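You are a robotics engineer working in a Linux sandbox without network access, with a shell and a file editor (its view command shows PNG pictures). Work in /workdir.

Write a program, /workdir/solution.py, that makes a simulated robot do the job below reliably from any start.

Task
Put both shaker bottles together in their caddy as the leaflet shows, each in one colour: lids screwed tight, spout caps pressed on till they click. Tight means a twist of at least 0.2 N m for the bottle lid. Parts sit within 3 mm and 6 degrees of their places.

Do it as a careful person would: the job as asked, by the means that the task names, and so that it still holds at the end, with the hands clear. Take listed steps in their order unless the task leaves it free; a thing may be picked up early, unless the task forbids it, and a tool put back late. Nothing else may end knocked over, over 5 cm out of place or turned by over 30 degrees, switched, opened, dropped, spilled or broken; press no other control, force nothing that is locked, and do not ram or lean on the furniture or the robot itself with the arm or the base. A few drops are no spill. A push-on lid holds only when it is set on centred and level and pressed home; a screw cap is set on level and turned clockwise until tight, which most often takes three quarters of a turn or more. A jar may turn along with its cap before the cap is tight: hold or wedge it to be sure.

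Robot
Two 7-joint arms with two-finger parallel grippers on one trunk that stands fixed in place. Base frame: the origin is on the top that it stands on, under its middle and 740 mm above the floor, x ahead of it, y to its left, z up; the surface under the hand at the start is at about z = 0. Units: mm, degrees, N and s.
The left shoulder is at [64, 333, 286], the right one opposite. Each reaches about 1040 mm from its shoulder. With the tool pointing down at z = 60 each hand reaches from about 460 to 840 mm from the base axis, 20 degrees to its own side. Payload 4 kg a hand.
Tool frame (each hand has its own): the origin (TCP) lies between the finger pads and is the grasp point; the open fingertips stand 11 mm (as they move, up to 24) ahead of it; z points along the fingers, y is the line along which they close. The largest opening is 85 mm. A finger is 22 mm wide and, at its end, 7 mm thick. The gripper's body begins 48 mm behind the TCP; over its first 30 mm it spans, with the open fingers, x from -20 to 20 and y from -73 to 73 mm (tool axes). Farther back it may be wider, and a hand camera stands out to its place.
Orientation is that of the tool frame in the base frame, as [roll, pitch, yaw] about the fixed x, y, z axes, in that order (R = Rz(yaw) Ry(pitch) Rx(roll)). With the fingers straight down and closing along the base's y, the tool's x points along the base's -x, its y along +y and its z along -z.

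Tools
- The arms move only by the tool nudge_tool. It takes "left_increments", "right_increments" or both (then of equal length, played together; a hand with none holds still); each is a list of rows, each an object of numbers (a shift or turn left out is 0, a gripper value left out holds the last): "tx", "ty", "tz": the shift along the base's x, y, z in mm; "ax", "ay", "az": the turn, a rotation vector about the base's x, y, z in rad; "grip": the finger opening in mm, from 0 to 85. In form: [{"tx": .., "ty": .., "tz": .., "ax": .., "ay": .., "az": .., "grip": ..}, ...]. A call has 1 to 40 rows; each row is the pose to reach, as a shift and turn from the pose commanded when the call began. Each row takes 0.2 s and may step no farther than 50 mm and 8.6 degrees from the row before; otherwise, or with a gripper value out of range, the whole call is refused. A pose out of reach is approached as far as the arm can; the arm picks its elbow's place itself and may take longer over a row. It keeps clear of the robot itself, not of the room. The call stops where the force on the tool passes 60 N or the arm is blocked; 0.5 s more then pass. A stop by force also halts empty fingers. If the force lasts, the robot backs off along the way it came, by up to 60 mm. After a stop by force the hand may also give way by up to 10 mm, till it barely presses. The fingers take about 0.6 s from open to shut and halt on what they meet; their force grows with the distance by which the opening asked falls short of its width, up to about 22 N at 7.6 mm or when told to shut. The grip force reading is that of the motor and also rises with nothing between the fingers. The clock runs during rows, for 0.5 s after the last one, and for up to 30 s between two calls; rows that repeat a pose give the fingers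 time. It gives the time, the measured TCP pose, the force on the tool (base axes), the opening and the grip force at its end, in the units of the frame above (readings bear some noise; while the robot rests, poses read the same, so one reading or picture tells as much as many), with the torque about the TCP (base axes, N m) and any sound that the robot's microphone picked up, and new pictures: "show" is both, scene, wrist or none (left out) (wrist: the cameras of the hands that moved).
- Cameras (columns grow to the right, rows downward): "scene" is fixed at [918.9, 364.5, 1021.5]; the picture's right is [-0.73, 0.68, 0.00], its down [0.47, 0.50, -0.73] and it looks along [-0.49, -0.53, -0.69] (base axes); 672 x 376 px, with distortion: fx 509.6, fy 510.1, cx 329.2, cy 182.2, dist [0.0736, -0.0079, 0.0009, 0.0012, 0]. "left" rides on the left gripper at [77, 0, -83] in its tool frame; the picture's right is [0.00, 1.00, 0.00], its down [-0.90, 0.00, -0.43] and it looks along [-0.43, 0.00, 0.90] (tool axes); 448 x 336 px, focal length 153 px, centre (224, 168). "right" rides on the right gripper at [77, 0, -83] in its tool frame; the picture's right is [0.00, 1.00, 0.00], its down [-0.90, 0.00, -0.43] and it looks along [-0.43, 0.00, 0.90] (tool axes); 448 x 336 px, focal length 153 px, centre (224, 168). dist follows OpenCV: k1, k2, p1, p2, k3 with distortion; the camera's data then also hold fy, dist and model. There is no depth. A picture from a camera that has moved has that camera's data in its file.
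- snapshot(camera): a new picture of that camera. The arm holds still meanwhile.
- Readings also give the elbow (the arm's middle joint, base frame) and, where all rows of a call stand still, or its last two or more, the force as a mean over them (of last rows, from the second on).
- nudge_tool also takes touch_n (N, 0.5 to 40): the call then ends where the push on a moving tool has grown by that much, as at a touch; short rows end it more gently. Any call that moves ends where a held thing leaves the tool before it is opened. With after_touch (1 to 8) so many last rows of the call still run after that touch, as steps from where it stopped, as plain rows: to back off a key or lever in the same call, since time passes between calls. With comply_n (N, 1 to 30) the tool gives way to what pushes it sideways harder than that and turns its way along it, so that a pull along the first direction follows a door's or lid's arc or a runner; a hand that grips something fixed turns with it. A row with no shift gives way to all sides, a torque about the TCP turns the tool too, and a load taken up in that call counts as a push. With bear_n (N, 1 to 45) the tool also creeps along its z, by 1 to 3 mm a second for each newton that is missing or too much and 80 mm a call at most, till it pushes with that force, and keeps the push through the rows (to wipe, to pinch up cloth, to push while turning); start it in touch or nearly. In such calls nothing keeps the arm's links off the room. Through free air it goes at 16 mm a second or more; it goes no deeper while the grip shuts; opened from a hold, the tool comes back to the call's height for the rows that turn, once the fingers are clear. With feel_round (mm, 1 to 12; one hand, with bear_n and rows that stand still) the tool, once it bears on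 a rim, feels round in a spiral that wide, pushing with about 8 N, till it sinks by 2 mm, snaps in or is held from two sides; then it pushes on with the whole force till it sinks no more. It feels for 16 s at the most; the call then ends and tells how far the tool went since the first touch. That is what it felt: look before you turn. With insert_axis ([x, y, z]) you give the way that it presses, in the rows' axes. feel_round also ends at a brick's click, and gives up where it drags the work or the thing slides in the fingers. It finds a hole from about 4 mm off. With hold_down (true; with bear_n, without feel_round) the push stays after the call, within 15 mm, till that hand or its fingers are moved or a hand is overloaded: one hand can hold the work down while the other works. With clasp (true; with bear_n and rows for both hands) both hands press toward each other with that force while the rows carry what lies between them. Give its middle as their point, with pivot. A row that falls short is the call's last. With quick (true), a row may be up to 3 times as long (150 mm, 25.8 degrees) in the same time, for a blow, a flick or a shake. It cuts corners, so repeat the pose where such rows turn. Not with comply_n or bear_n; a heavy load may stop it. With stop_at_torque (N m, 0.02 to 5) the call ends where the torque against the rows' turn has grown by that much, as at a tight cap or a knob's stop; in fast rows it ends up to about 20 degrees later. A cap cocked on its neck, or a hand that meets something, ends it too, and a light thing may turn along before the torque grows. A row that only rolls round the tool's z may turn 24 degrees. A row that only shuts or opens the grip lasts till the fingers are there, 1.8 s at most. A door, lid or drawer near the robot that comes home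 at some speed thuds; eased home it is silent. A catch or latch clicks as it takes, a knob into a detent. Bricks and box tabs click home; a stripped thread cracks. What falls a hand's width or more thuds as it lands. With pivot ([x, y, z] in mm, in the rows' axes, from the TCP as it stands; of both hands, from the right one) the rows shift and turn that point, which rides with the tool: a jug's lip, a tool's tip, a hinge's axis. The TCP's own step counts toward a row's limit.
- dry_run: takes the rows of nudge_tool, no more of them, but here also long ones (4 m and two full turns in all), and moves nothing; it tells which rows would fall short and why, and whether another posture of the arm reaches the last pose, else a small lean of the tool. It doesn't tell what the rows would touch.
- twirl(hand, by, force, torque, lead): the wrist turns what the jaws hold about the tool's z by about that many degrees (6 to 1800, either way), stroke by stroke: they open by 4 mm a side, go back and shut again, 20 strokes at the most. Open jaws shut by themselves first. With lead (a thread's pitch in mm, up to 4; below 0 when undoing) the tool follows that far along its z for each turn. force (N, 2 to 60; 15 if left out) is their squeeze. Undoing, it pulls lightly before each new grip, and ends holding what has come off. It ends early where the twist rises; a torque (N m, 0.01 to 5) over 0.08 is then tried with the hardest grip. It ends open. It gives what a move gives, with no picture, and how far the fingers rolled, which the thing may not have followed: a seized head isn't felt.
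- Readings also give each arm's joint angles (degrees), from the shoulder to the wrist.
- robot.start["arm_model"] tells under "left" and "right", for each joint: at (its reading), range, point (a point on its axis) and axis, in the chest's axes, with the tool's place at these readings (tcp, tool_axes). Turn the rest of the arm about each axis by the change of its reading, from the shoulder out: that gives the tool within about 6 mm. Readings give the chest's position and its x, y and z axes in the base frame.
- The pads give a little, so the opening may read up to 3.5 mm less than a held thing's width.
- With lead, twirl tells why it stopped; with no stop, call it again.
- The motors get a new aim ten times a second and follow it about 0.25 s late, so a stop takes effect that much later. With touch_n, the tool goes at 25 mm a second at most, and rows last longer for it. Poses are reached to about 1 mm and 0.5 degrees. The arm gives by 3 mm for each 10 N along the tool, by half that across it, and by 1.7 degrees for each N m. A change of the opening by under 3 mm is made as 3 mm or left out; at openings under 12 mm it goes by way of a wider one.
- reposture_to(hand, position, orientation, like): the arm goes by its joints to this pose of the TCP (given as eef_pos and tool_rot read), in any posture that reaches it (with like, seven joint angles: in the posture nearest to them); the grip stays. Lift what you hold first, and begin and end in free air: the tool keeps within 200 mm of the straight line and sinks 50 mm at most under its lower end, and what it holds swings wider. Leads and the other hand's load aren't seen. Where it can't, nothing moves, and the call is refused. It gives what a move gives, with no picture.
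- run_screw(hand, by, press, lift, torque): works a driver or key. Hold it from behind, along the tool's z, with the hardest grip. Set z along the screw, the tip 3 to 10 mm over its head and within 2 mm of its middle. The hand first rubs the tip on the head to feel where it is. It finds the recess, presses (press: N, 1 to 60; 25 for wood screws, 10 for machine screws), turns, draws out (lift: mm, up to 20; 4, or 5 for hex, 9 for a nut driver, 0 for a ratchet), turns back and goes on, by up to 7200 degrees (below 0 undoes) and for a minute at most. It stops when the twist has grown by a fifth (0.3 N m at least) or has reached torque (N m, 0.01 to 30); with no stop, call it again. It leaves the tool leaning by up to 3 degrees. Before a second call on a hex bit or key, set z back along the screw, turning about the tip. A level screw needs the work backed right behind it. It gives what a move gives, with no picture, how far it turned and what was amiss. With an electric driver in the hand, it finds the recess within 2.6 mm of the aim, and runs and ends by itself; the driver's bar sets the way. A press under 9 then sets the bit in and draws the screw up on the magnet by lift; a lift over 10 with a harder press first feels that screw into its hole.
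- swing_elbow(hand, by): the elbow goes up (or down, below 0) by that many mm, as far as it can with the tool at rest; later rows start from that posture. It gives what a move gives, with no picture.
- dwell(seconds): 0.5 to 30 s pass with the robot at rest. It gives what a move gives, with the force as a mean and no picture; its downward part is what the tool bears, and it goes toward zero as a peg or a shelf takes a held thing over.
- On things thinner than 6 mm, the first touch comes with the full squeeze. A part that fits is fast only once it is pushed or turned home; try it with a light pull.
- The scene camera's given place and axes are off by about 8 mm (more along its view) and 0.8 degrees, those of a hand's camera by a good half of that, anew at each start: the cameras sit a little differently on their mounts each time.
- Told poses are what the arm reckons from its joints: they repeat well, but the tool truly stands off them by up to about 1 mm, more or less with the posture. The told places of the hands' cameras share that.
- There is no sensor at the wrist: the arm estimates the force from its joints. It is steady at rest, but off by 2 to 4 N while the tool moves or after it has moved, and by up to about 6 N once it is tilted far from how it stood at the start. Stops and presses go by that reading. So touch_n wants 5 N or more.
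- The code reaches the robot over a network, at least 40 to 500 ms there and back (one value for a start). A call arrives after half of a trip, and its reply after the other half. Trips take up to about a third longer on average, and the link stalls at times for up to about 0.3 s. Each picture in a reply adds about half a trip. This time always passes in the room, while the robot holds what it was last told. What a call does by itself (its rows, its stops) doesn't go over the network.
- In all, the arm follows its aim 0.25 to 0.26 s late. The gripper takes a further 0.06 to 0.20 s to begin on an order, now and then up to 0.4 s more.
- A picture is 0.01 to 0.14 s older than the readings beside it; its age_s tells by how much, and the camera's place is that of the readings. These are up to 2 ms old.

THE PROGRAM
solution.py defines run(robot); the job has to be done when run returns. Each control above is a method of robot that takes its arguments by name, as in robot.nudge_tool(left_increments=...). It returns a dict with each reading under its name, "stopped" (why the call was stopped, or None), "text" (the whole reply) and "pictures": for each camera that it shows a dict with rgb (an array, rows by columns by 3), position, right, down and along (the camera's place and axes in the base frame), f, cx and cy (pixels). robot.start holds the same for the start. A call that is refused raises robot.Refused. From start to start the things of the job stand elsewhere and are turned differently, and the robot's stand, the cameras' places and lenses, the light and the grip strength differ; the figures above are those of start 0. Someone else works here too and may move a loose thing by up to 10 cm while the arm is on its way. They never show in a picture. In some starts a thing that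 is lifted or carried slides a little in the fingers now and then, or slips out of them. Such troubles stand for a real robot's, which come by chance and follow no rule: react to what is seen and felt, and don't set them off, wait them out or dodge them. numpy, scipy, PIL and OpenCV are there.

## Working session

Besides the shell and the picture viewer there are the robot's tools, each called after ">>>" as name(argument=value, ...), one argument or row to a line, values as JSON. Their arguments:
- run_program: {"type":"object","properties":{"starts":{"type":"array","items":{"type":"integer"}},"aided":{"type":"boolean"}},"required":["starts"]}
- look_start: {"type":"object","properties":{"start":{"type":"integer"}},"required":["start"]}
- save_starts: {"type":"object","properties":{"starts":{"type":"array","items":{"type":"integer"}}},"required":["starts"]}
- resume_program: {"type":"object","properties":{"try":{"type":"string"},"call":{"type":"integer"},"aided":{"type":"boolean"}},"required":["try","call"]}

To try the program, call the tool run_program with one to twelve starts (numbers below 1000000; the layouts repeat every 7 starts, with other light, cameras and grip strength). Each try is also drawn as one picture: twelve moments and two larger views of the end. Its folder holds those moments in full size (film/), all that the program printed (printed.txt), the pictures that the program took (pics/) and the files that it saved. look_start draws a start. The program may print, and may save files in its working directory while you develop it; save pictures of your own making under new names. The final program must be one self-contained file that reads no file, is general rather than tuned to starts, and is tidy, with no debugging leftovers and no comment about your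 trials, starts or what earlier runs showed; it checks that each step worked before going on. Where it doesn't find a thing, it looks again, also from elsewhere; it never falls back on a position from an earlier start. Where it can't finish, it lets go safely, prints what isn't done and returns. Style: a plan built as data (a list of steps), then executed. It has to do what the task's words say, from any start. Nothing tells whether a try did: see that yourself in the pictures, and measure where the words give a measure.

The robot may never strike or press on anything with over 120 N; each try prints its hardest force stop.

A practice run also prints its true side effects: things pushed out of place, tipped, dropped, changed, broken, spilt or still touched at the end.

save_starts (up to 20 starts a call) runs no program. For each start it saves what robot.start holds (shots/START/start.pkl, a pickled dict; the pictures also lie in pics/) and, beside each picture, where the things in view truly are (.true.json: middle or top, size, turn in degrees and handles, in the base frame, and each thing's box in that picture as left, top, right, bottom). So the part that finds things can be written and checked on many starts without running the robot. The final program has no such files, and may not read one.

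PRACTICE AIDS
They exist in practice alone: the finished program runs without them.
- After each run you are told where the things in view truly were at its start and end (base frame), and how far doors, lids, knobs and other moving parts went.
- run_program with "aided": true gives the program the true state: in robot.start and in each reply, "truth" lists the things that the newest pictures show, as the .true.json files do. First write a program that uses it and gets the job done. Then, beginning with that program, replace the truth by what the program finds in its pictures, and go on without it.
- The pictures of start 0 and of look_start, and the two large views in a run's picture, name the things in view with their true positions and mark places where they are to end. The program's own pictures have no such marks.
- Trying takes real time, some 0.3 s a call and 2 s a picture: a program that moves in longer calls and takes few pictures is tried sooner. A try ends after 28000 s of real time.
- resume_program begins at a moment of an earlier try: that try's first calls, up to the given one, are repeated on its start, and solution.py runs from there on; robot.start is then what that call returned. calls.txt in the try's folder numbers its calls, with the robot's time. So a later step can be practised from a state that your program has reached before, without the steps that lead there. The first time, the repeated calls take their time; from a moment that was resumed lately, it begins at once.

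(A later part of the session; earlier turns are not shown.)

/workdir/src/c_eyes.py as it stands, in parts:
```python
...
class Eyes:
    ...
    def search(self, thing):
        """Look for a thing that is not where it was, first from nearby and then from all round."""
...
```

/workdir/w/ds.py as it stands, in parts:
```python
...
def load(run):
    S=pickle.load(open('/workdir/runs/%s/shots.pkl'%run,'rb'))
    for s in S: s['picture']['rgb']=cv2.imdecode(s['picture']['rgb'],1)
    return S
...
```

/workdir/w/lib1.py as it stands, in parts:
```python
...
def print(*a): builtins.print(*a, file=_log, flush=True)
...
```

```bash
cd /workdir && for s in 53 55 54; do echo == $s; sed -n '/STEP 7 /,/STEP 8 /p' runs/029_start$s/log.txt | grep -v "   \. " | cut -c1-200; done
```

```text
== 53
 381.0 #214 STEP 7 screw yellow lid
 394.5 #222 look yellow lid 0.94 1.0 [0.8 0.7 0. ]
 394.5 #222 LOOK True yellow lid err [-0.3  0.8 -0.5] tilt 0/0.0 
 396.7 #224 look yellow lid 0.89 1.0 [ 0.  -0.3  0. ]
 396.7 #224 LOOK True yellow lid err [-0.3  0.5 -0.5] tilt 0/0.0 
 410.2 #231 load yellow lid [(np.float64(0.62), [-0.5, -0.5, 0.7], np.float64(0.1)), (np.float64(0.65), [-0.8, -0.4, 1.3], np.float64(-0.1)), (np.float64(0.6), [-0.9, -0.4, 1.1], np.float64(-0.1))]
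 410.2 #231 look yellow bottle 0.75 0.86 [0.  0.6 0. ]
 410.2 #231 LOOK True yellow bottle err [-0.6  0.6  0. ] tilt 0/0.0 | HELD yellow lid err [-0.6  1.  -0.3] tilt 0/0.2
 416.1 #235 lower yellow lid [0. 0. 0.] short -0.8
 423.1 #241 look yellow lid 0.79 0.77 [ 0.1 -0.3  0. ]
 423.1 #241 LOOK True yellow lid err [-0.5  0.3 -0.5] tilt 0/0.0 
 423.1 #241 screw left (np.float64(260.0), np.float64(-85.0)) 30 [ 188.9 -294.9   66.7] turner 320 29
 458.4 #254 look yellow lid 0.67 0.72 [ 0.4 -0.3  0. ]
 458.4 #254 LOOK True yellow lid err [-0.   0.  -0.5] tilt 0/0.0 
 462.6 #257 height 0.62 0.54 [188.66, -304.01, 99.79]
 462.6 #257 TRUE lid 100.5 yaw 117.0 tilt 0
 468.0 #260 stroke 40 [-0.1 -0.1 -0.1] [ 0.  -0.   0.3] [-2.8  1.6 -1.1]
 471.5 #263 height 0.7 0.54 [189.07, -304.14, 99.34]
 471.5 #263 TRUE lid 99.5 yaw 78.0 tilt 0
 476.9 #266 stroke 40 [-0.1  0.   0. ] [ 0.2 -0.   0.4] [-0.8  2.4 -1.3]
 480.4 #269 height 0.71 0.54 [189.1, -303.65, 98.94]
 480.4 #269 TRUE lid 99.5 yaw 38.0 tilt 0
 485.8 #272 stroke 40 [ 0.  -0.3 -0.1] [-0.1 -0.   0.5] [-1.2 -0.2 -0.1]
 489.4 #275 height 0.72 0.57 [188.1, -305.67, 99.08]
 489.4 #275 TRUE lid 98.5 yaw -2.0 tilt 0
 494.4 #278 stroke 40 [ 0.1 -0.3 -0.3] [0.1 0.2 0.4] [-4.4  2.7 -1.2]
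 497.9 #281 height 0.69 0.54 [188.85, -304.1, 98.02]
 497.9 #281 TRUE lid 98.5 yaw -42.0 tilt 0
 504.6 #285 stroke 40 [ 0.1 -0.1 -0.2] [0.  0.1 0.5] [-3.1  1.  -2.9]
 508.1 #288 height 0.76 0.56 [188.44, -304.57, 98.35]
 508.1 #288 TRUE lid 97.5 yaw -82.0 tilt 0
 513.3 #291 stroke 40 [-0.2 -0.2 -0.1] [0.1 0.1 0.6] [-2.3  1.1 -1. ]
 516.9 #294 height 0.73 0.55 [188.28, -305.23, 97.79]
 516.9 #294 TRUE lid 97.5 yaw -121.0 tilt 0
 523.4 #298 stroke 40 [ 0.3 -0.2 -0.2] [0.1 0.  0.4] [-2.5 -1.9 -1.4]
 526.9 #301 height 0.62 0.54 [188.52, -304.31, 96.56]
 526.9 #301 TRUE lid 97.5 yaw -162.0 tilt 0
 533.5 #305 stroke 40 [ 0.1 -0.3 -0.2] [ 0.1 -0.   0.5] [-2.5 -0.6 -0.6]
 537.0 #308 height 0.63 0.57 [188.16, -304.4, 96.02]
 537.0 #308 TRUE lid 96.5 yaw 159.0 tilt 0
 542.4 #311 stroke 40 [ 0.1 -0.2 -0.1] [-0.  -0.   0.2] [-2.6  0.4 -1. ]
 546.2 #314 height 0.62 0.57 [188.56, -304.14, 95.61]
 546.2 #314 TRUE lid 96.5 yaw 118.0 tilt 0
 551.8 #317 stroke 40 [-0.1 -0.6 -0.2] [-0.3  0.1  0.4] [-3.3  1.1 -0.9]
 555.5 #320 height 0.59 0.6 [187.54, -305.41, 94.96]
 555.5 #320 TRUE lid 95.5 yaw 78.0 tilt 0
 562.7 #325 stroke 40 [-0.  -0.3 -0. ] [0.2 0.  0.5] [-1.7  0.8 -1.5]
 566.2 #328 height 0.65 0.62 [187.91, -304.64, 95.7]
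 566.2 #328 TRUE lid 95.5 yaw 38.0 tilt 0
 579.3 #335 STEP 8 screw teal lid
== 55
 405.3 #216 STEP 7 screw yellow lid
 419.6 #224 look yellow lid 0.93 1.0 [0.5 0.7 0. ]
 419.6 #224 LOOK True yellow lid err [-0.6  0.9 -0.5] tilt 0/0.0 
 422.0 #226 look yellow lid 0.92 1.0 [0.3 0.  0. ]
 422.0 #226 LOOK True yellow lid err [-0.3  0.9 -0.5] tilt 0/0.0 
 435.2 #233 load yellow lid [(np.float64(0.84), [-0.1, 0.1, 0.5], np.float64(-0.2)), (np.float64(0.86), [-0.5, -0.0, 1.0], np.float64(-0.8)), (np.float64(0.84), [-0.5, -0.0, 0.6], np.float64(-0.7))]
 435.2 #233 look yellow bottle 0.8 1.0 [-0.1 -0.6  0. ]
 435.2 #233 LOOK True yellow bottle err [-0.3  0.2  0. ] tilt 0/0.0 | HELD yellow lid err [-0.6  0.3 -0.8] tilt 1/0.6
 440.7 #236 lower yellow lid [0. 0. 0.] short -0.6
 450.2 #243 look yellow lid 0.97 0.72 [ 0.2 -0.3  0. ]
 450.2 #243 LOOK True yellow lid err [-0.1  0.9 -0.5] tilt 0/0.0 
 450.2 #243 screw left (np.float64(260.0), np.float64(-85.0)) 30 [ 214.3 -294.3   66.7] turner 320 22
 488.4 #256 look yellow lid 0.76 0.73 [ 0.7 -0.3  0. ]
 488.4 #256 LOOK True yellow lid err [-0.4  0.6 -0.5] tilt 0/0.0 
 492.9 #259 height 0.81 0.52 [213.9, -303.39, 100.09]
 492.9 #259 TRUE lid 100.5 yaw 101.0 tilt 0
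 498.9 #262 stroke 40 [0.  0.1 0. ] [-0.6 -0.1 -0.1] [ 2.6  0.7 -2. ]
 502.6 #265 height 0.7 0.5 [213.91, -303.35, 99.47]
 502.6 #265 TRUE lid 99.5 yaw 62.0 tilt 0
 508.4 #268 stroke 40 [ 0.4 -0.2  0.1] [-0.4 -0.1 -0.2] [ 0.4 -0.1 -2. ]
 512.1 #271 height 0.75 0.55 [213.57, -303.53, 99.26]
 512.1 #271 TRUE lid 99.5 yaw 22.0 tilt 0
 519.3 #275 stroke 40 [-0.1  0.  -0. ] [-0.3 -0.3  0.1] [-0.9  2.4 -0.3]
 523.2 #278 height 0.81 0.52 [213.69, -303.21, 98.85]
 523.2 #278 TRUE lid 98.5 yaw -18.0 tilt 0
 529.0 #281 stroke 40 [-0.   0.4  0.1] [-0.2 -0.4  0.1] [ 0.   1.6 -1.3]
 532.7 #284 height 0.78 0.54 [213.64, -303.13, 98.34]
 532.7 #284 TRUE lid 98.5 yaw -58.0 tilt 0
 538.2 #287 stroke 40 [0.3 0.2 0.1] [-0.4 -0.3  0.3] [ 1.1  0.1 -2. ]
 541.9 #290 height 0.72 0.52 [213.43, -303.67, 97.24]
 541.9 #290 TRUE lid 97.5 yaw -98.0 tilt 0
 547.5 #293 stroke 40 [ 0.1 -0.   0.1] [-0.7 -0.2  0.1] [-0.9  0.1 -2.1]
 551.1 #296 height 0.68 0.56 [213.21, -303.82, 96.69]
 551.1 #296 TRUE lid 97.5 yaw -137.0 tilt 0
 557.2 #299 stroke 40 [0.2 0.5 0.2] [-0.5 -0.2  0.2] [2.1 0.5 1.5]
 560.9 #302 height 0.63 0.61 [213.25, -303.64, 96.22]
 560.9 #302 TRUE lid 96.5 yaw -177.0 tilt 0
 569.0 #307 stroke 40 [0.3 0.3 0.1] [-0.4 -0.4 -0. ] [ 2.8 -1.4 -2.4]
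 572.8 #310 height 0.76 0.54 [213.73, -303.45, 96.71]
 572.8 #310 TRUE lid 96.5 yaw 142.0 tilt 0
 578.2 #313 stroke 40 [ 0.3  0.2 -0. ] [-0.2 -0.2  0. ] [ 0.6  0.3 -1.6]
 582.2 #316 height 0.74 0.58 [213.73, -303.14, 96.28]
 582.2 #316 TRUE lid 96.5 yaw 103.0 tilt 0
 595.8 #323 STEP 8 screw teal lid
== 54
 392.4 #234 STEP 7 screw yellow lid
 406.6 #243 look yellow lid 0.9 1.0 [-0.1  1.6  0. ]
 406.6 #243 LOOK True yellow lid err [ 0.7  0.9 -0.5] tilt 0/0.0 
 408.6 #245 look yellow lid 0.92 1.0 [-0.2 -0.1  0. ]
 408.6 #245 LOOK True yellow lid err [ 0.5  0.7 -0.5] tilt 0/0.0 
 420.8 #252 load yellow lid [(np.float64(0.82), [0.1, -0.4, 0.6], np.float64(-0.1)), (np.float64(0.86), [-0.2, -0.4, 1.1], np.float64(-0.6)), (np.float64(0.83), [-0.2, -0.4, 0.8], np.float64(-0.5))]
 420.8 #252 look yellow bottle 0.8 1.0 [ 0.6 -0.5  0. ]
 420.8 #252 LOOK True yellow bottle err [ 0.5 -0.4  0. ] tilt 0/0.0 | HELD yellow lid err [-0.1  0.8 -0.1] tilt 0/0.2
 427.7 #257 lower yellow lid [0. 0. 0.] short -0.5
 434.8 #263 look yellow lid 0.98 0.72 [ 0.3 -0.2  0. ]
 434.8 #263 LOOK True yellow lid err [ 0.9 -0.6 -0.5] tilt 0/0.0 
 434.8 #263 screw left (np.float64(-80.00000000000003), np.float64(-85.0)) 60 [ 203.5 -262.7   66.7] turner 340 22
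 473.2 #277 look yellow lid 0.87 0.73 [ 0.5 -0.2  0. ]
 473.2 #277 LOOK True yellow lid err [ 0.4  0.2 -0.5] tilt 0/0.0 
 477.3 #280 height 0.64 0.56 [205.33, -271.98, 99.55]
 477.3 #280 TRUE lid 100.5 yaw 75.0 tilt 0
 482.7 #283 stroke 40 [-0.4  0.   0.1] [ 0.3  0.  -0.4] [-0.1  1.2  0.4]
 486.2 #286 height 0.66 0.58 [205.3, -272.06, 98.85]
 486.2 #286 TRUE lid 99.5 yaw 36.0 tilt 0
 492.1 #290 stroke 40 [-0.1  0.3  0. ] [ 0.1 -0.1 -0.3] [ 0.8  0.  -1.4]
 495.5 #293 height 0.62 0.57 [205.6, -271.15, 98.56]
 495.5 #293 TRUE lid 99.5 yaw -4.0 tilt 0
 501.7 #297 stroke 40 [-0.4  0.2  0.1] [ 0.2  0.  -0.5] [-0.7  1.1 -0.5]
 505.4 #300 height 0.62 0.58 [205.47, -271.75, 98.01]
 505.4 #300 TRUE lid 98.5 yaw -43.0 tilt 0
 511.5 #303 stroke 40 [-0.2  0.3 -0. ] [ 0.1 -0.1 -0.4] [ 1.5  0.  -1.7]
 515.9 #306 height 0.62 0.64 [205.19, -273.08, 97.42]
 515.9 #306 TRUE lid 98.5 yaw -83.0 tilt 0
 521.4 #309 stroke 40 [-0.3  0.3 -0. ] [ 0.2 -0.2 -0.5] [ 0.9 -0.5 -0.8]
 524.9 #312 height 0.64 0.55 [205.57, -272.28, 97.13]
 524.9 #312 TRUE lid 97.5 yaw -123.0 tilt 0
 529.8 #315 stroke 40 [-0.1  0.4  0.1] [ 0.3 -0.1 -0.5] [1.7 0.1 0.2]
 533.2 #318 height 0.66 0.55 [205.58, -270.45, 96.9]
 533.2 #318 TRUE lid 97.5 yaw -164.0 tilt 0
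 538.8 #321 stroke 40 [-0.2  0.3  0.1] [ 0.1 -0.1 -0.5] [ 0.4  0.5 -1.1]
 542.4 #324 height 0.61 0.58 [205.65, -270.71, 96.34]
 542.4 #324 TRUE lid 97.5 yaw 156.0 tilt 0
 547.5 #327 stroke 40 [-0.3  0.2  0.1] [ 0.2 -0.1 -0.5] [ 0.6  1.  -0.6]
 551.0 #330 height 0.66 0.56 [205.74, -270.88, 95.8]
 551.0 #330 TRUE lid 96.5 yaw 116.0 tilt 0
 556.1 #333 stroke 40 [-0.2  0.2  0.1] [ 0.2 -0.2 -0.4] [1.3 0.1 0.2]
 559.6 #336 height 0.65 0.56 [205.69, -270.7, 95.41]
 559.6 #336 TRUE lid 96.5 yaw 77.0 tilt 0
 564.5 #339 stroke 40 [-0.   0.4  0.1] [-0.  -0.1 -0.3] [ 1.9 -1.8 -0.2]
 568.2 #342 height 0.65 0.54 [205.76, -270.99, 95.05]
 568.2 #342 TRUE lid 95.5 yaw 37.0 tilt 0
 574.4 #346 stroke 40 [-0.2  0.4  0.2] [ 0.2 -0.1 -0.4] [ 1.1  0.9 -1.9]
 578.0 #349 height 0.65 0.59 [205.5, -272.26, 94.2]
 578.0 #349 TRUE lid 95.5 yaw -3.0 tilt 0
 583.2 #352 stroke 40 [-0.1  0.4  0.1] [-0.1  0.  -0.2] [ 2.4  0.9 -1.3]
 586.6 #355 height 0.68 0.51 [205.38, -271.9, 93.82]
 586.6 #355 TRUE lid 94.5 yaw -44.0 tilt 0
 591.7 #358 stroke 40 [-0.   0.5  0.1] [ 0.2 -0.2 -0.2] [ 1.6 -0.8 -2.1]
 595.1 #361 height 0.71 0.51 [205.71, -271.43, 93.46]
 595.1 #361 TRUE lid 94.5 yaw -84.0 tilt 0
 602.6 #366 stroke 38 [0.1 0.2 0.7] [ 0.1 -0.2 -1.1] [ 0.9  0.7 -0.4]
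 606.2 #369 height 0.71 0.51 [205.89, -271.44, 93.23]
 606.2 #369 TRUE lid 94.5 yaw -109.0 tilt 0
 612.2 #372 stroke 39 [-0.1  0.3  0.8] [ 0.4  0.1 -1.1] [ 0.4  1.6 -0.4]
 616.0 #375 height 0.73 0.49 [205.95, -271.12, 93.35]
 616.0 #375 TRUE lid 94.5 yaw -110.0 tilt 0
 629.3 #382 STEP 8 screw teal lid
```

View /workdir/runs/029_start46/film.png

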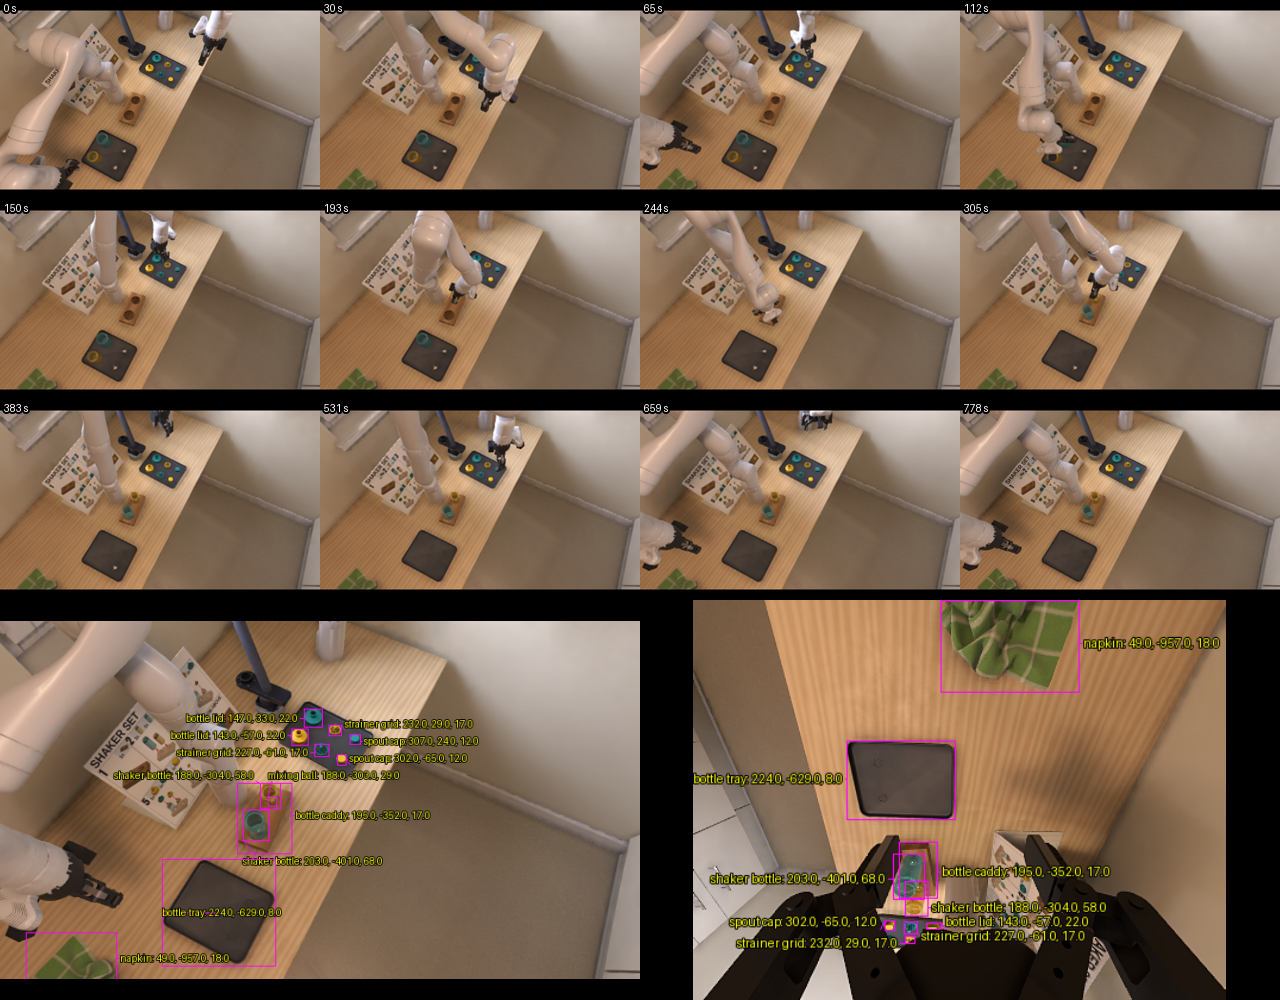

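```bash
cd /workdir && cat > w/v1.py <<'E'
import re,glob,sys,numpy as np
def wrap(a): return (a+180)%360-180
rows=[]
for f in sorted(glob.glob('/workdir/runs/02[3-9]_*/log.txt')+glob.glob('/workdir/runs/03*/log.txt')):
    cur=None; seqs=[]
    for l in open(f):
        if ' screw left' in l or ' screw right' in l: cur=dict(h=[],y=[],t=[],k=[],d=[],z=[],name=l.split('screw')[1][:70].replace('np.float64',''),f=f); seqs.append(cur)
        if cur is None: continue
        m=re.search(r' height ([\d.]+) [\d.]+ \[.*, ([\d.]+)\]',l)
        if m: cur['h'].append(float(m[2]))
        m=re.search(r'TRUE lid ([\d.]+) yaw ([-\d.]+)',l)
        if m: cur['y'].append(float(m[2])); cur['z'].append(float(m[1]))
        m=re.search(r' stroke ([-\d]+) \[(.*?)\] \[(.*?)\]',l)
        if m: cur['d'].append(int(m[1])); cur['t'].append(float(m[2].split()[2])); cur['k'].append(float(m[3].split()[2]))
    for s in seqs:
        if len(s['y'])<3: continue
        dy=-wrap(np.diff(s['y'])); rows.append(s)
        if __name__=='__main__':
            print(f[14:25],'total %4d'%dy.sum(),'last dy',dy[-4:].astype(int),'turner',s['t'][:3],'..',s['t'][-5:],'holder',s['k'][:2],'..',s['k'][-5:],s['d'][-3:])
E
python w/v1.py
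```

```text
023_start21 total  543 last dy [19  0  1  1] turner [-0.1, 0.1, -0.1] .. [0.1, 0.4, 0.5, -0.3, -0.0] holder [0.0, -0.0] .. [0.0, -0.3, -0.4, 0.2, -0.0] [39, 16, 40]
023_start21 total  543 last dy [22  0  2  1] turner [0.1, 0.2, 0.1] .. [0.3, 0.0, 0.8, -0.1, -0.0] holder [0.0, -0.2] .. [-0.1, -0.1, -0.7, 0.0, 0.0] [39, 5, 6]
024_start0/ total  519 last dy [40 40 40 40] turner [0.2, 0.1, 0.1] .. [0.2, 0.1, 0.0, 0.1, 0.2] holder [-0.1, -0.2] .. [-0.1, -0.1, -0.1, -0.0, -0.2] [40, 40, 40]
024_start0/ total  540 last dy [40 18  0  0] turner [0.1, -0.0, 0.2] .. [0.1, 0.2, 0.1, 0.5, 0.5] holder [0.2, 0.2] .. [-0.0, -0.3, 0.1, -0.5, -0.3] [25, 39, 39]
024_start29 total  545 last dy [39 24  1  3] turner [0.3, 0.4, 0.3] .. [0.1, 0.4, 0.1, 0.2, 0.1] holder [0.7, 0.7] .. [0.9, 0.7, 0.5, 0.6, 0.7] [35, 6, 9]
024_start29 total  540 last dy [41 39 20 -1] turner [-0.0, 0.1, 0.0] .. [-0.0, -0.1, 0.2, 0.0, -0.4] holder [-0.2, -0.3] .. [-0.3, -0.0, -0.2, -0.1, 0.1] [40, 20, 3]
024_start30 total  551 last dy [39 27  2  2] turner [0.1, -0.3, 0.0] .. [-0.1, 0.2, -0.1, -0.3, -0.2] holder [0.6, 0.4] .. [0.6, 0.2, 0.5, 0.8, 0.8] [38, 13, 14]
024_start30 total  546 last dy [39 22  5  1] turner [0.1, 0.1, 0.2] .. [0.2, 0.2, -0.1, -0.0, 0.1] holder [-0.2, 0.0] .. [-0.3, 0.1, 0.2, 0.0, -0.1] [26, 11, 13]
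024_start31 total  542 last dy [40 22  1  1] turner [0.1, 0.1, 0.1] .. [-0.1, 0.2, -0.1, 0.1, -0.3] holder [-0.1, -0.3] .. [-0.1, -0.4, 0.2, -0.1, 0.1] [27, 4, 5]
024_start31 total  544 last dy [40 16  2  2] turner [0.1, 0.1, 0.1] .. [-0.0, 0.3, 0.6, -0.4, -0.2] holder [0.1, -0.1] .. [-0.2, -0.2, -0.8, 0.3, -0.2] [39, 10, 11]
024_start33 total  550 last dy [40 27  2  2] turner [0.3, 0.2, 0.2] .. [0.2, 0.4, -0.0, 0.0, 0.0] holder [-0.1, -0.1] .. [0.0, -0.2, 0.1, -0.0, -0.1] [37, 9, 10]
024_start33 total  546 last dy [40 19  2  3] turner [-0.0, 0.0, -0.0] .. [0.0, 0.1, -0.3, -0.1, -0.1] holder [-0.2, -0.3] .. [-0.4, -0.3, 0.3, -0.2, -0.5] [20, 9, 11]
024_start34 total  548 last dy [39 16 12 -2] turner [-0.1, 0.0, 0.1] .. [0.3, 0.1, -0.2, -0.5, -0.3] holder [0.3, 0.1] .. [0.6, 0.4, 0.6, 0.5, 0.5] [14, 25, 3]
024_start34 total  544 last dy [39 40 24  2] turner [0.1, 0.2, -0.1] .. [0.3, 0.2, 0.3, 0.3, -0.0] holder [0.4, 0.3] .. [0.2, 0.5, 0.2, 0.4, 0.4] [39, 31, 3]
024_start7/ total  542 last dy [41 40 39 20] turner [0.1, -0.1, -0.1] .. [-0.0, -0.1, -0.1, 0.1, 0.1] holder [-0.8, -0.8] .. [-0.9, -0.7, -0.6, -0.9, -0.8] [40, 40, 38]
024_start7/ total  540 last dy [40 19  3 -2] turner [0.1, -0.0, 0.2] .. [0.2, 0.1, -0.5, -0.2, -0.4] holder [0.6, 0.2] .. [0.3, 0.3, 0.8, 0.7, 0.9] [23, 19, 4]
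029_start45 total  549 last dy [39 16  4  5] turner [0.0, 0.1, 0.2] .. [0.1, 0.3, -0.1, -0.2, -0.1] holder [0.3, 0.1] .. [0.2, -0.2, 0.5, 0.6, 0.3] [20, 7, 12]
029_start45 total  544 last dy [39 39 24  2] turner [0.2, 0.1, 0.1] .. [0.1, -0.1, 0.2, 0.0, -0.2] holder [0.1, 0.3] .. [0.2, 0.3, 0.1, 0.4, 0.4] [40, 36, 10]
029_start47 total  551 last dy [29  1  1  2] turner [0.1, -0.0, 0.1] .. [0.2, 0.0, -0.1, -0.2, -0.1] holder [-0.5, -0.5] .. [-0.6, -0.5, -0.4, -0.3, -0.6] [6, 9, 12]
029_start47 total  541 last dy [24  1  0  0] turner [-0.1, -0.1, 0.0] .. [0.1, 0.1, -0.3, 0.3, 0.1] holder [-0.0, -0.1] .. [-0.2, -0.6, -0.1, -0.5, -0.3] [16, 40, 39]
029_start48 total  543 last dy [39 22  2  2] turner [0.1, -0.1, 0.1] .. [-0.0, 0.1, -0.1, -0.2, -0.1] holder [-0.0, -0.2] .. [-0.0, -0.3, -0.1, 0.0, -0.2] [23, 17, 19]
029_start48 total  546 last dy [39 22  3  2] turner [-0.1, 0.1, -0.1] .. [0.0, 0.2, -0.1, 0.0, -0.1] holder [-0.4, -0.4] .. [-0.6, -0.5, -0.1, -0.2, -0.4] [35, 7, 9]
029_start49 total  542 last dy [38 25  2  0] turner [0.3, 0.2, 0.2] .. [0.0, 0.2, 0.8, 0.1, 0.6] holder [-0.2, -0.2] .. [-0.4, -0.3, -0.8, -0.1, -0.6] [39, 14, 39]
029_start49 total  540 last dy [40 15  1  0] turner [-0.1, -0.1, -0.0] .. [-0.1, 0.1, 0.1, -0.2, 0.1] holder [0.3, 0.4] .. [0.3, 0.6, 0.4, 0.9, 0.2] [40, 22, 40]
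029_start50 total  539 last dy [40 39 21 -2] turner [0.2, -0.0, 0.1] .. [0.2, 0.1, 0.2, 0.3, -0.2] holder [0.3, 0.5] .. [0.2, 0.2, 0.1, 0.0, 0.6] [40, 21, 3]
029_start50 total  543 last dy [40 20  0  2] turner [0.2, 0.2, 0.3] .. [0.3, 0.3, 0.2, 0.0, -0.2] holder [0.4, 0.3] .. [0.6, 0.3, 0.2, 0.5, 0.5] [21, 3, 5]
029_start51 total  549 last dy [39 25  1  1] turner [0.0, -0.1, 0.0] .. [-0.1, 0.2, -0.1, 0.4, -0.1] holder [-0.3, -0.3] .. [-0.3, -0.2, -0.4, -0.5, -0.0] [38, 39, 10]
029_start51 total  543 last dy [22  0  0  1] turner [-0.2, -0.3, -0.1] .. [-0.1, -0.3, -0.5, -0.7, -0.5] holder [0.3, -0.0] .. [0.1, 0.6, 0.5, 0.4, 0.5] [26, 6, 8]
029_start52 total  552 last dy [40 40 31  2] turner [0.1, -0.0, -0.1] .. [-0.0, -0.1, 0.1, -0.2, 0.1] holder [0.2, -0.1] .. [-0.2, -0.2, -0.3, -0.1, -0.1] [40, 37, 10]
029_start52 total  545 last dy [20  2  1  2] turner [-0.1, -0.1, -0.1] .. [0.1, 0.7, 0.2, -0.1, -0.0] holder [-0.1, -0.1] .. [-0.2, -0.8, 0.0, -0.1, 0.1] [9, 10, 12]
029_start53 total  439 last dy [39 41 40 40] turner [-0.1, 0.0, -0.1] .. [-0.2, -0.2, -0.1, -0.2, -0.0] holder [0.3, 0.4] .. [0.4, 0.5, 0.2, 0.4, 0.5] [40, 40, 40]
029_start53 total  548 last dy [39 21  3  4] turner [0.1, 0.1, 0.1] .. [0.1, 0.3, 0.1, -0.2, -0.2] holder [-0.4, -0.5] .. [-0.5, -0.6, -0.4, -0.4, -0.2] [33, 5, 9]
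029_start54 total  545 last dy [41 40 25  1] turner [0.1, 0.0, 0.1] .. [0.2, 0.1, 0.1, 0.7, 0.8] holder [-0.4, -0.3] .. [-0.4, -0.2, -0.2, -1.1, -1.1] [40, 38, 39]
029_start54 total  544 last dy [39 26  1  1] turner [0.1, 0.0, 0.1] .. [-0.1, 0.1, -0.1, -0.2, -0.2] holder [0.3, 0.4] .. [0.5, 0.3, 0.6, 0.4, 0.5] [37, 10, 11]
029_start55 total  358 last dy [39 40 41 39] turner [0.0, 0.1, -0.0] .. [0.1, 0.1, 0.2, 0.1, -0.0] holder [-0.1, -0.2] .. [0.3, 0.1, 0.2, -0.0, 0.0] [40, 40, 40]
029_start55 total  564 last dy [39 25 18  2] turner [0.1, 0.1, 0.3] .. [0.1, 0.3, -0.1, 0.2, -0.0] holder [-0.1, -0.0] .. [-0.1, -0.5, 0.3, 0.2, 0.1] [24, 40, 14]
029_start56 total  542 last dy [41 39 21  2] turner [0.2, 0.0, 0.3] .. [0.1, 0.2, 0.3, 0.8, 0.2] holder [0.0, -0.1] .. [-0.0, 0.3, -0.1, -0.5, 0.2] [40, 39, 10]
029_start56 total  541 last dy [40 20  2 -2] turner [0.2, 0.1, 0.1] .. [0.1, 0.3, 0.2, 0.1, -0.2] holder [0.7, 0.7] .. [0.4, 0.4, 0.7, 0.7, 0.9] [20, 20, 5]
```

```bash
cd /workdir && ls shots/0 shots/0/pics; python - <<'E'
import cv2,glob,numpy as np
ims=[]
for s in range(14):
    f=glob.glob('shots/%d/pics/*scene.png'%s)[0]; im=cv2.imread(f); im=cv2.resize(im,(504,282)); cv2.putText(im,str(s),(5,20),0,0.7,(0,0,255),2); ims.append(im)
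ims.append(0*ims[0])
cv2.imwrite('w/rooms.png',np.vstack([np.hstack(ims[i:i+3]) for i in range(0,15,3)]))
E
```

```text
shots/0:
pics
start.pkl

shots/0/pics:
000_left.json
000_left.png
000_left.true.json
000_right.json
000_right.png
000_right.true.json
000_scene.json
000_scene.png
000_scene.true.json
```

View /workdir/w/rooms.png

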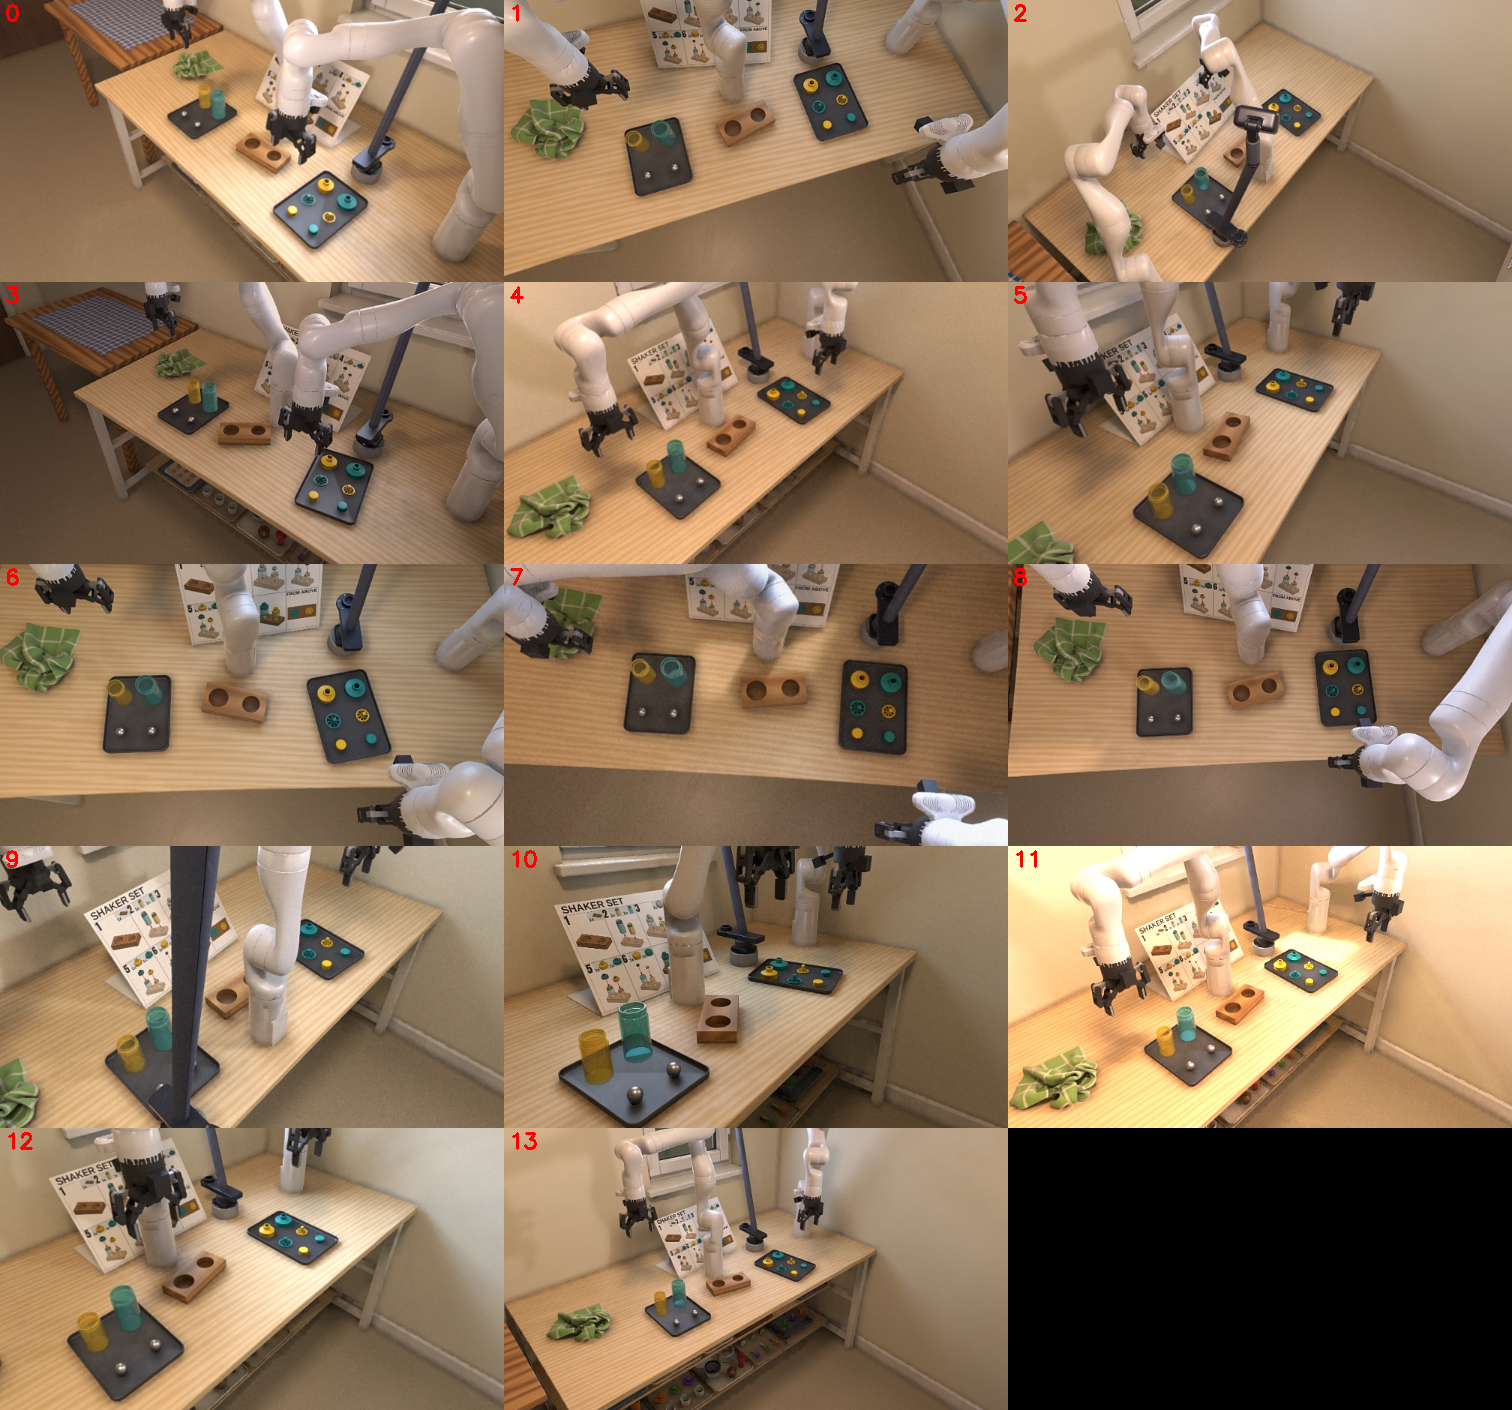

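```bash
cd /workdir && grep -n "look \|load \|doubt\|LOOK" runs/029_start46/log.txt | cut -c1-190 | sed -n '12,40p'; echo; grep -v "   \. " runs/029_start49/log.txt | sed -n '/STEP 9 /,$p' | cut -c1-200 | head -30; cd w; cat ds.py; cat > v2.py <<'E'
from pe import *
ims=[]
for run,calls in (('029_start46',(87,124,135,202,213)),('029_start49',(548,))):
    S=load(run)
    for s in S:
        if s['call'] in calls or abs(s['call']-calls[1 if len(calls)>1 else 0])<=0:
            im=s['picture']['rgb'].copy(); cv2.putText(im,'%s %d'%(run[-2:],s['call']),(5,20),0,0.6,(255,0,0),2); ims.append(cv2.resize(im,None,fx=1.5,fy=1.5,interpolation=cv2.INTER_CUBIC))
while len(ims)%2: ims.append(0*ims[0])
cv2.imwrite('v2.png',np.vstack([np.hstack(ims[i:i+2]) for i in range(0,len(ims),2)])[...,::-1])
E
python v2.py
```

```text
102: 218.2 #87 LOOK True teal bottle err [-0.5  0.7  0. ] tilt 0/0.0 
104: 221.2 #89 look teal bottle 0.73 1.0 [ 0.1 -0.1  0. ]
105: 221.2 #89 LOOK True teal bottle err [-0.4  0.6  0. ] tilt 0/0.0 
114: 239.3 #98 load teal bottle [(np.float64(0.45), [-0.6, -0.1, 0.7], np.float64(-0.1)), (np.float64(0.49), [-0.8, 0.0, 1.0], np.float64(-0.3)), (np.float64(0.4), [-5.5, 0.0, 1.7], np.float
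115: 239.3 #98 look caddy 0.61 0.68 [-0.3  0.9  0. ]
116: 239.3 #98 LOOK True caddy err [-1.5  0.5  0. ] tilt 0/0.0 yaw -0.1 | HELD teal bottle err [-0.9  0.9 -0. ] tilt 0/0.3
129: 261.9 #110 look teal bottle 0.77 1.0 [0.2 0.6 0. ]
130: 261.9 #110 LOOK True teal bottle err [-1.5  0.7  0. ] tilt 0/0.0 
136: 272.0 #115 look ball for the yellow bottle 0.65 1.0 [-1.   0.7  0. ]
137: 272.0 #115 LOOK True ball for the yellow bottle err [-1.6  1.5  0. ] tilt /0.0 
139: 275.0 #117 look ball for the yellow bottle 0.61 1.0 [ 0.3 -0.1  0. ]
140: 275.0 #117 LOOK True ball for the yellow bottle err [-1.3  1.4  0. ] tilt /0.0 
147: 289.5 #124 load ball for the yellow bottle [(np.float64(0.77), [0.3, 0.0, 0.2], np.float64(-0.0)), (np.float64(0.8), [-0.1, 0.1, 1.0], np.float64(0.0)), (np.float64(0.78), [-0.3, 0.2, 1
148: 289.5 #124 look yellow bottle 0.56 1.0 [-0.3 -0.4  0. ]
149: 289.5 #124 LOOK True yellow bottle err [-1.3 -0.8  0. ] tilt 0/0.0 | HELD ball for the yellow bottle err [-1.7 -0.4  0. ] tilt /0.1
161: 308.6 #135 look ball for the yellow bottle 0.14 1.0 [-1.2 -3.2  0. ]
162: 308.6 #135 LOOK False ball for the yellow bottle err [-2.3  0.2  0. ] tilt /0.0 
213: 424.6 #192 look ball for the teal bottle 0.72 1.0 [0.  0.1 0. ]
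214: 424.6 #192 LOOK True ball for the teal bottle err [-0.1  1.3  0. ] tilt /0.0 
216: 427.5 #194 look ball for the teal bottle 0.76 1.0 [-0.6  0.2  0. ]
217: 427.5 #194 LOOK True ball for the teal bottle err [-0.7  1.5  0. ] tilt /0.0 
225: 443.8 #202 load ball for the teal bottle [(np.float64(0.0), [-2.3, 0.3, -0.2], np.float64(0.0)), (np.float64(0.0), [-1.1, 0.3, -2.1], np.float64(-0.0)), (np.float64(0.0), [-1.3, 0.3, -2
226: 443.8 #202 look teal bottle 0.72 1.0 [-0.5  0.2  0. ]
227: 443.8 #202 LOOK True teal bottle err [-2.   0.8  0. ] tilt 0/0.0 | HELD ball for the teal bottle err [-1.3  0.6 -3.9] tilt /0.1
239: 462.2 #213 look ball for the teal bottle 0.6 1.0 [ 1.6 -5.1  0. ]
240: 462.2 #213 LOOK True ball for the teal bottle err [-2.   0.8  0. ] tilt /0.0 

 868.0 #530 STEP 9 press yellow cap
 884.4 #537 look yellow cap 0.73 1.0 [-0.6  0.1  0. ]
 884.4 #537 LOOK True yellow cap err [ 0.1 -0.9  0. ] tilt 0/0.0 
 886.5 #539 look yellow cap 0.94 1.0 [ 0.3 -0.5  0. ]
 886.5 #539 LOOK True yellow cap err [ 0.3 -1.4  0. ] tilt 0/0.0 
 898.2 #548 load yellow cap [(np.float64(0.86), [0.5, 0.5, 0.3], np.float64(0.0)), (np.float64(0.89), [-0.3, 0.6, 1.5], np.float64(-0.1)), (np.float64(0.9), [-0.5, 0.6, 1.5], np.float64(-0.1))]
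 898.2 #548 look yellow lid 0.3 0.74 [ 1.1 -2.2  0. ]
 898.2 #548 LOOK False yellow lid err [-1.1  0.5 -0.5] tilt 0/0.0 | HELD yellow cap err [ 0.2 -0.2 -0.7] tilt 0/0.1
 898.2 #548 TROUBLE the yellow lid is not to be seen
 917.3 #557 STEP 9 press yellow cap
 929.8 #564 found yellow cap 0.85 [185.9  -9.3   4.1] [0. 0. 1.]
 929.8 #564 SEARCH True yellow cap err [-0.1 -1.3  0. ] tilt 0/0.0 [185.9  -9.3   4. ] [0.0, 0.0, 1.0] False
 935.4 #568 look yellow cap 0.76 1.0 [0.5 0.5 0. ]
 935.4 #568 LOOK True yellow cap err [ 0.3 -0.8  0. ] tilt 0/0.0 
 937.4 #570 look yellow cap 0.87 1.0 [ 0.4 -0.8  0. ]
 937.4 #570 LOOK True yellow cap err [ 0.7 -1.6  0. ] tilt 0/0.0 
 947.9 #577 load yellow cap [(np.float64(0.61), [-0.3, 0.6, 0.2], np.float64(0.0)), (np.float64(0.79), [-1.5, 0.4, 2.5], np.float64(0.1)), (np.float64(0.78), [-1.7, 0.5, 2.6], np.float64(0.0))]
 947.9 #577 look yellow lid 0.45 0.74 [ 1.2 -2.2  0. ]
 947.9 #577 LOOK True yellow lid err [ 0.  -1.7 -0.5] tilt 0/0.0 | HELD yellow cap err [-0.4 -0.1 -3.1] tilt 0/0.2
 956.0 #583 lower yellow cap [0. 0. 0.] short -2.6
 962.5 #589 look yellow cap 0.26 1.0 [-1.2  5.9  0. ]
 962.5 #589 LOOK True yellow cap err [-1.  -0.7  0. ] tilt 0/0.0 
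 976.3 #597 press 20 [ 197.7 -261.9  159.5] [-4.   3.  18.2] snap
 983.0 #603 look yellow cap 0.23 1.0 [-4.5  4.6  0. ]
 983.0 #603 LOOK True yellow cap err [-1.  -0.7  1. ] tilt 0/0.0 
 983.0 #603 STEP 10 press teal cap
1000.5 #612 look teal cap 0.78 1.0 [-0.4 -0.7  0. ]
1000.5 #612 LOOK True teal cap err [ 0.3 -1.7  0. ] tilt 0/0.0 
1002.5 #614 look teal cap 0.88 1.0 [0.2 0.2 0. ]
1002.5 #614 LOOK True teal cap err [ 0.6 -1.4  0. ] tilt 0/0.0 
import pickle, cv2, numpy as np
def load(run):
    S=pickle.load(open('/workdir/runs/%s/shots.pkl'%run,'rb'))
    for s in S: s['picture']['rgb']=cv2.imdecode(s['picture']['rgb'],1)
    return S
def montage(ims,cols,path,scale=1):
    h,w=ims[0].shape[:2]; ims=[cv2.resize(i,(w,h)) for i in ims]
    while len(ims)%cols: ims.append(np.zeros_like(ims[0]))
    m=np.vstack([np.hstack(ims[i:i+cols]) for i in range(0,len(ims),cols)])
    if scale!=1: m=cv2.resize(m,None,fx=scale,fy=scale,interpolation=cv2.INTER_AREA if scale<1 else cv2.INTER_CUBIC)
    cv2.imwrite(path,m[...,::-1])
```

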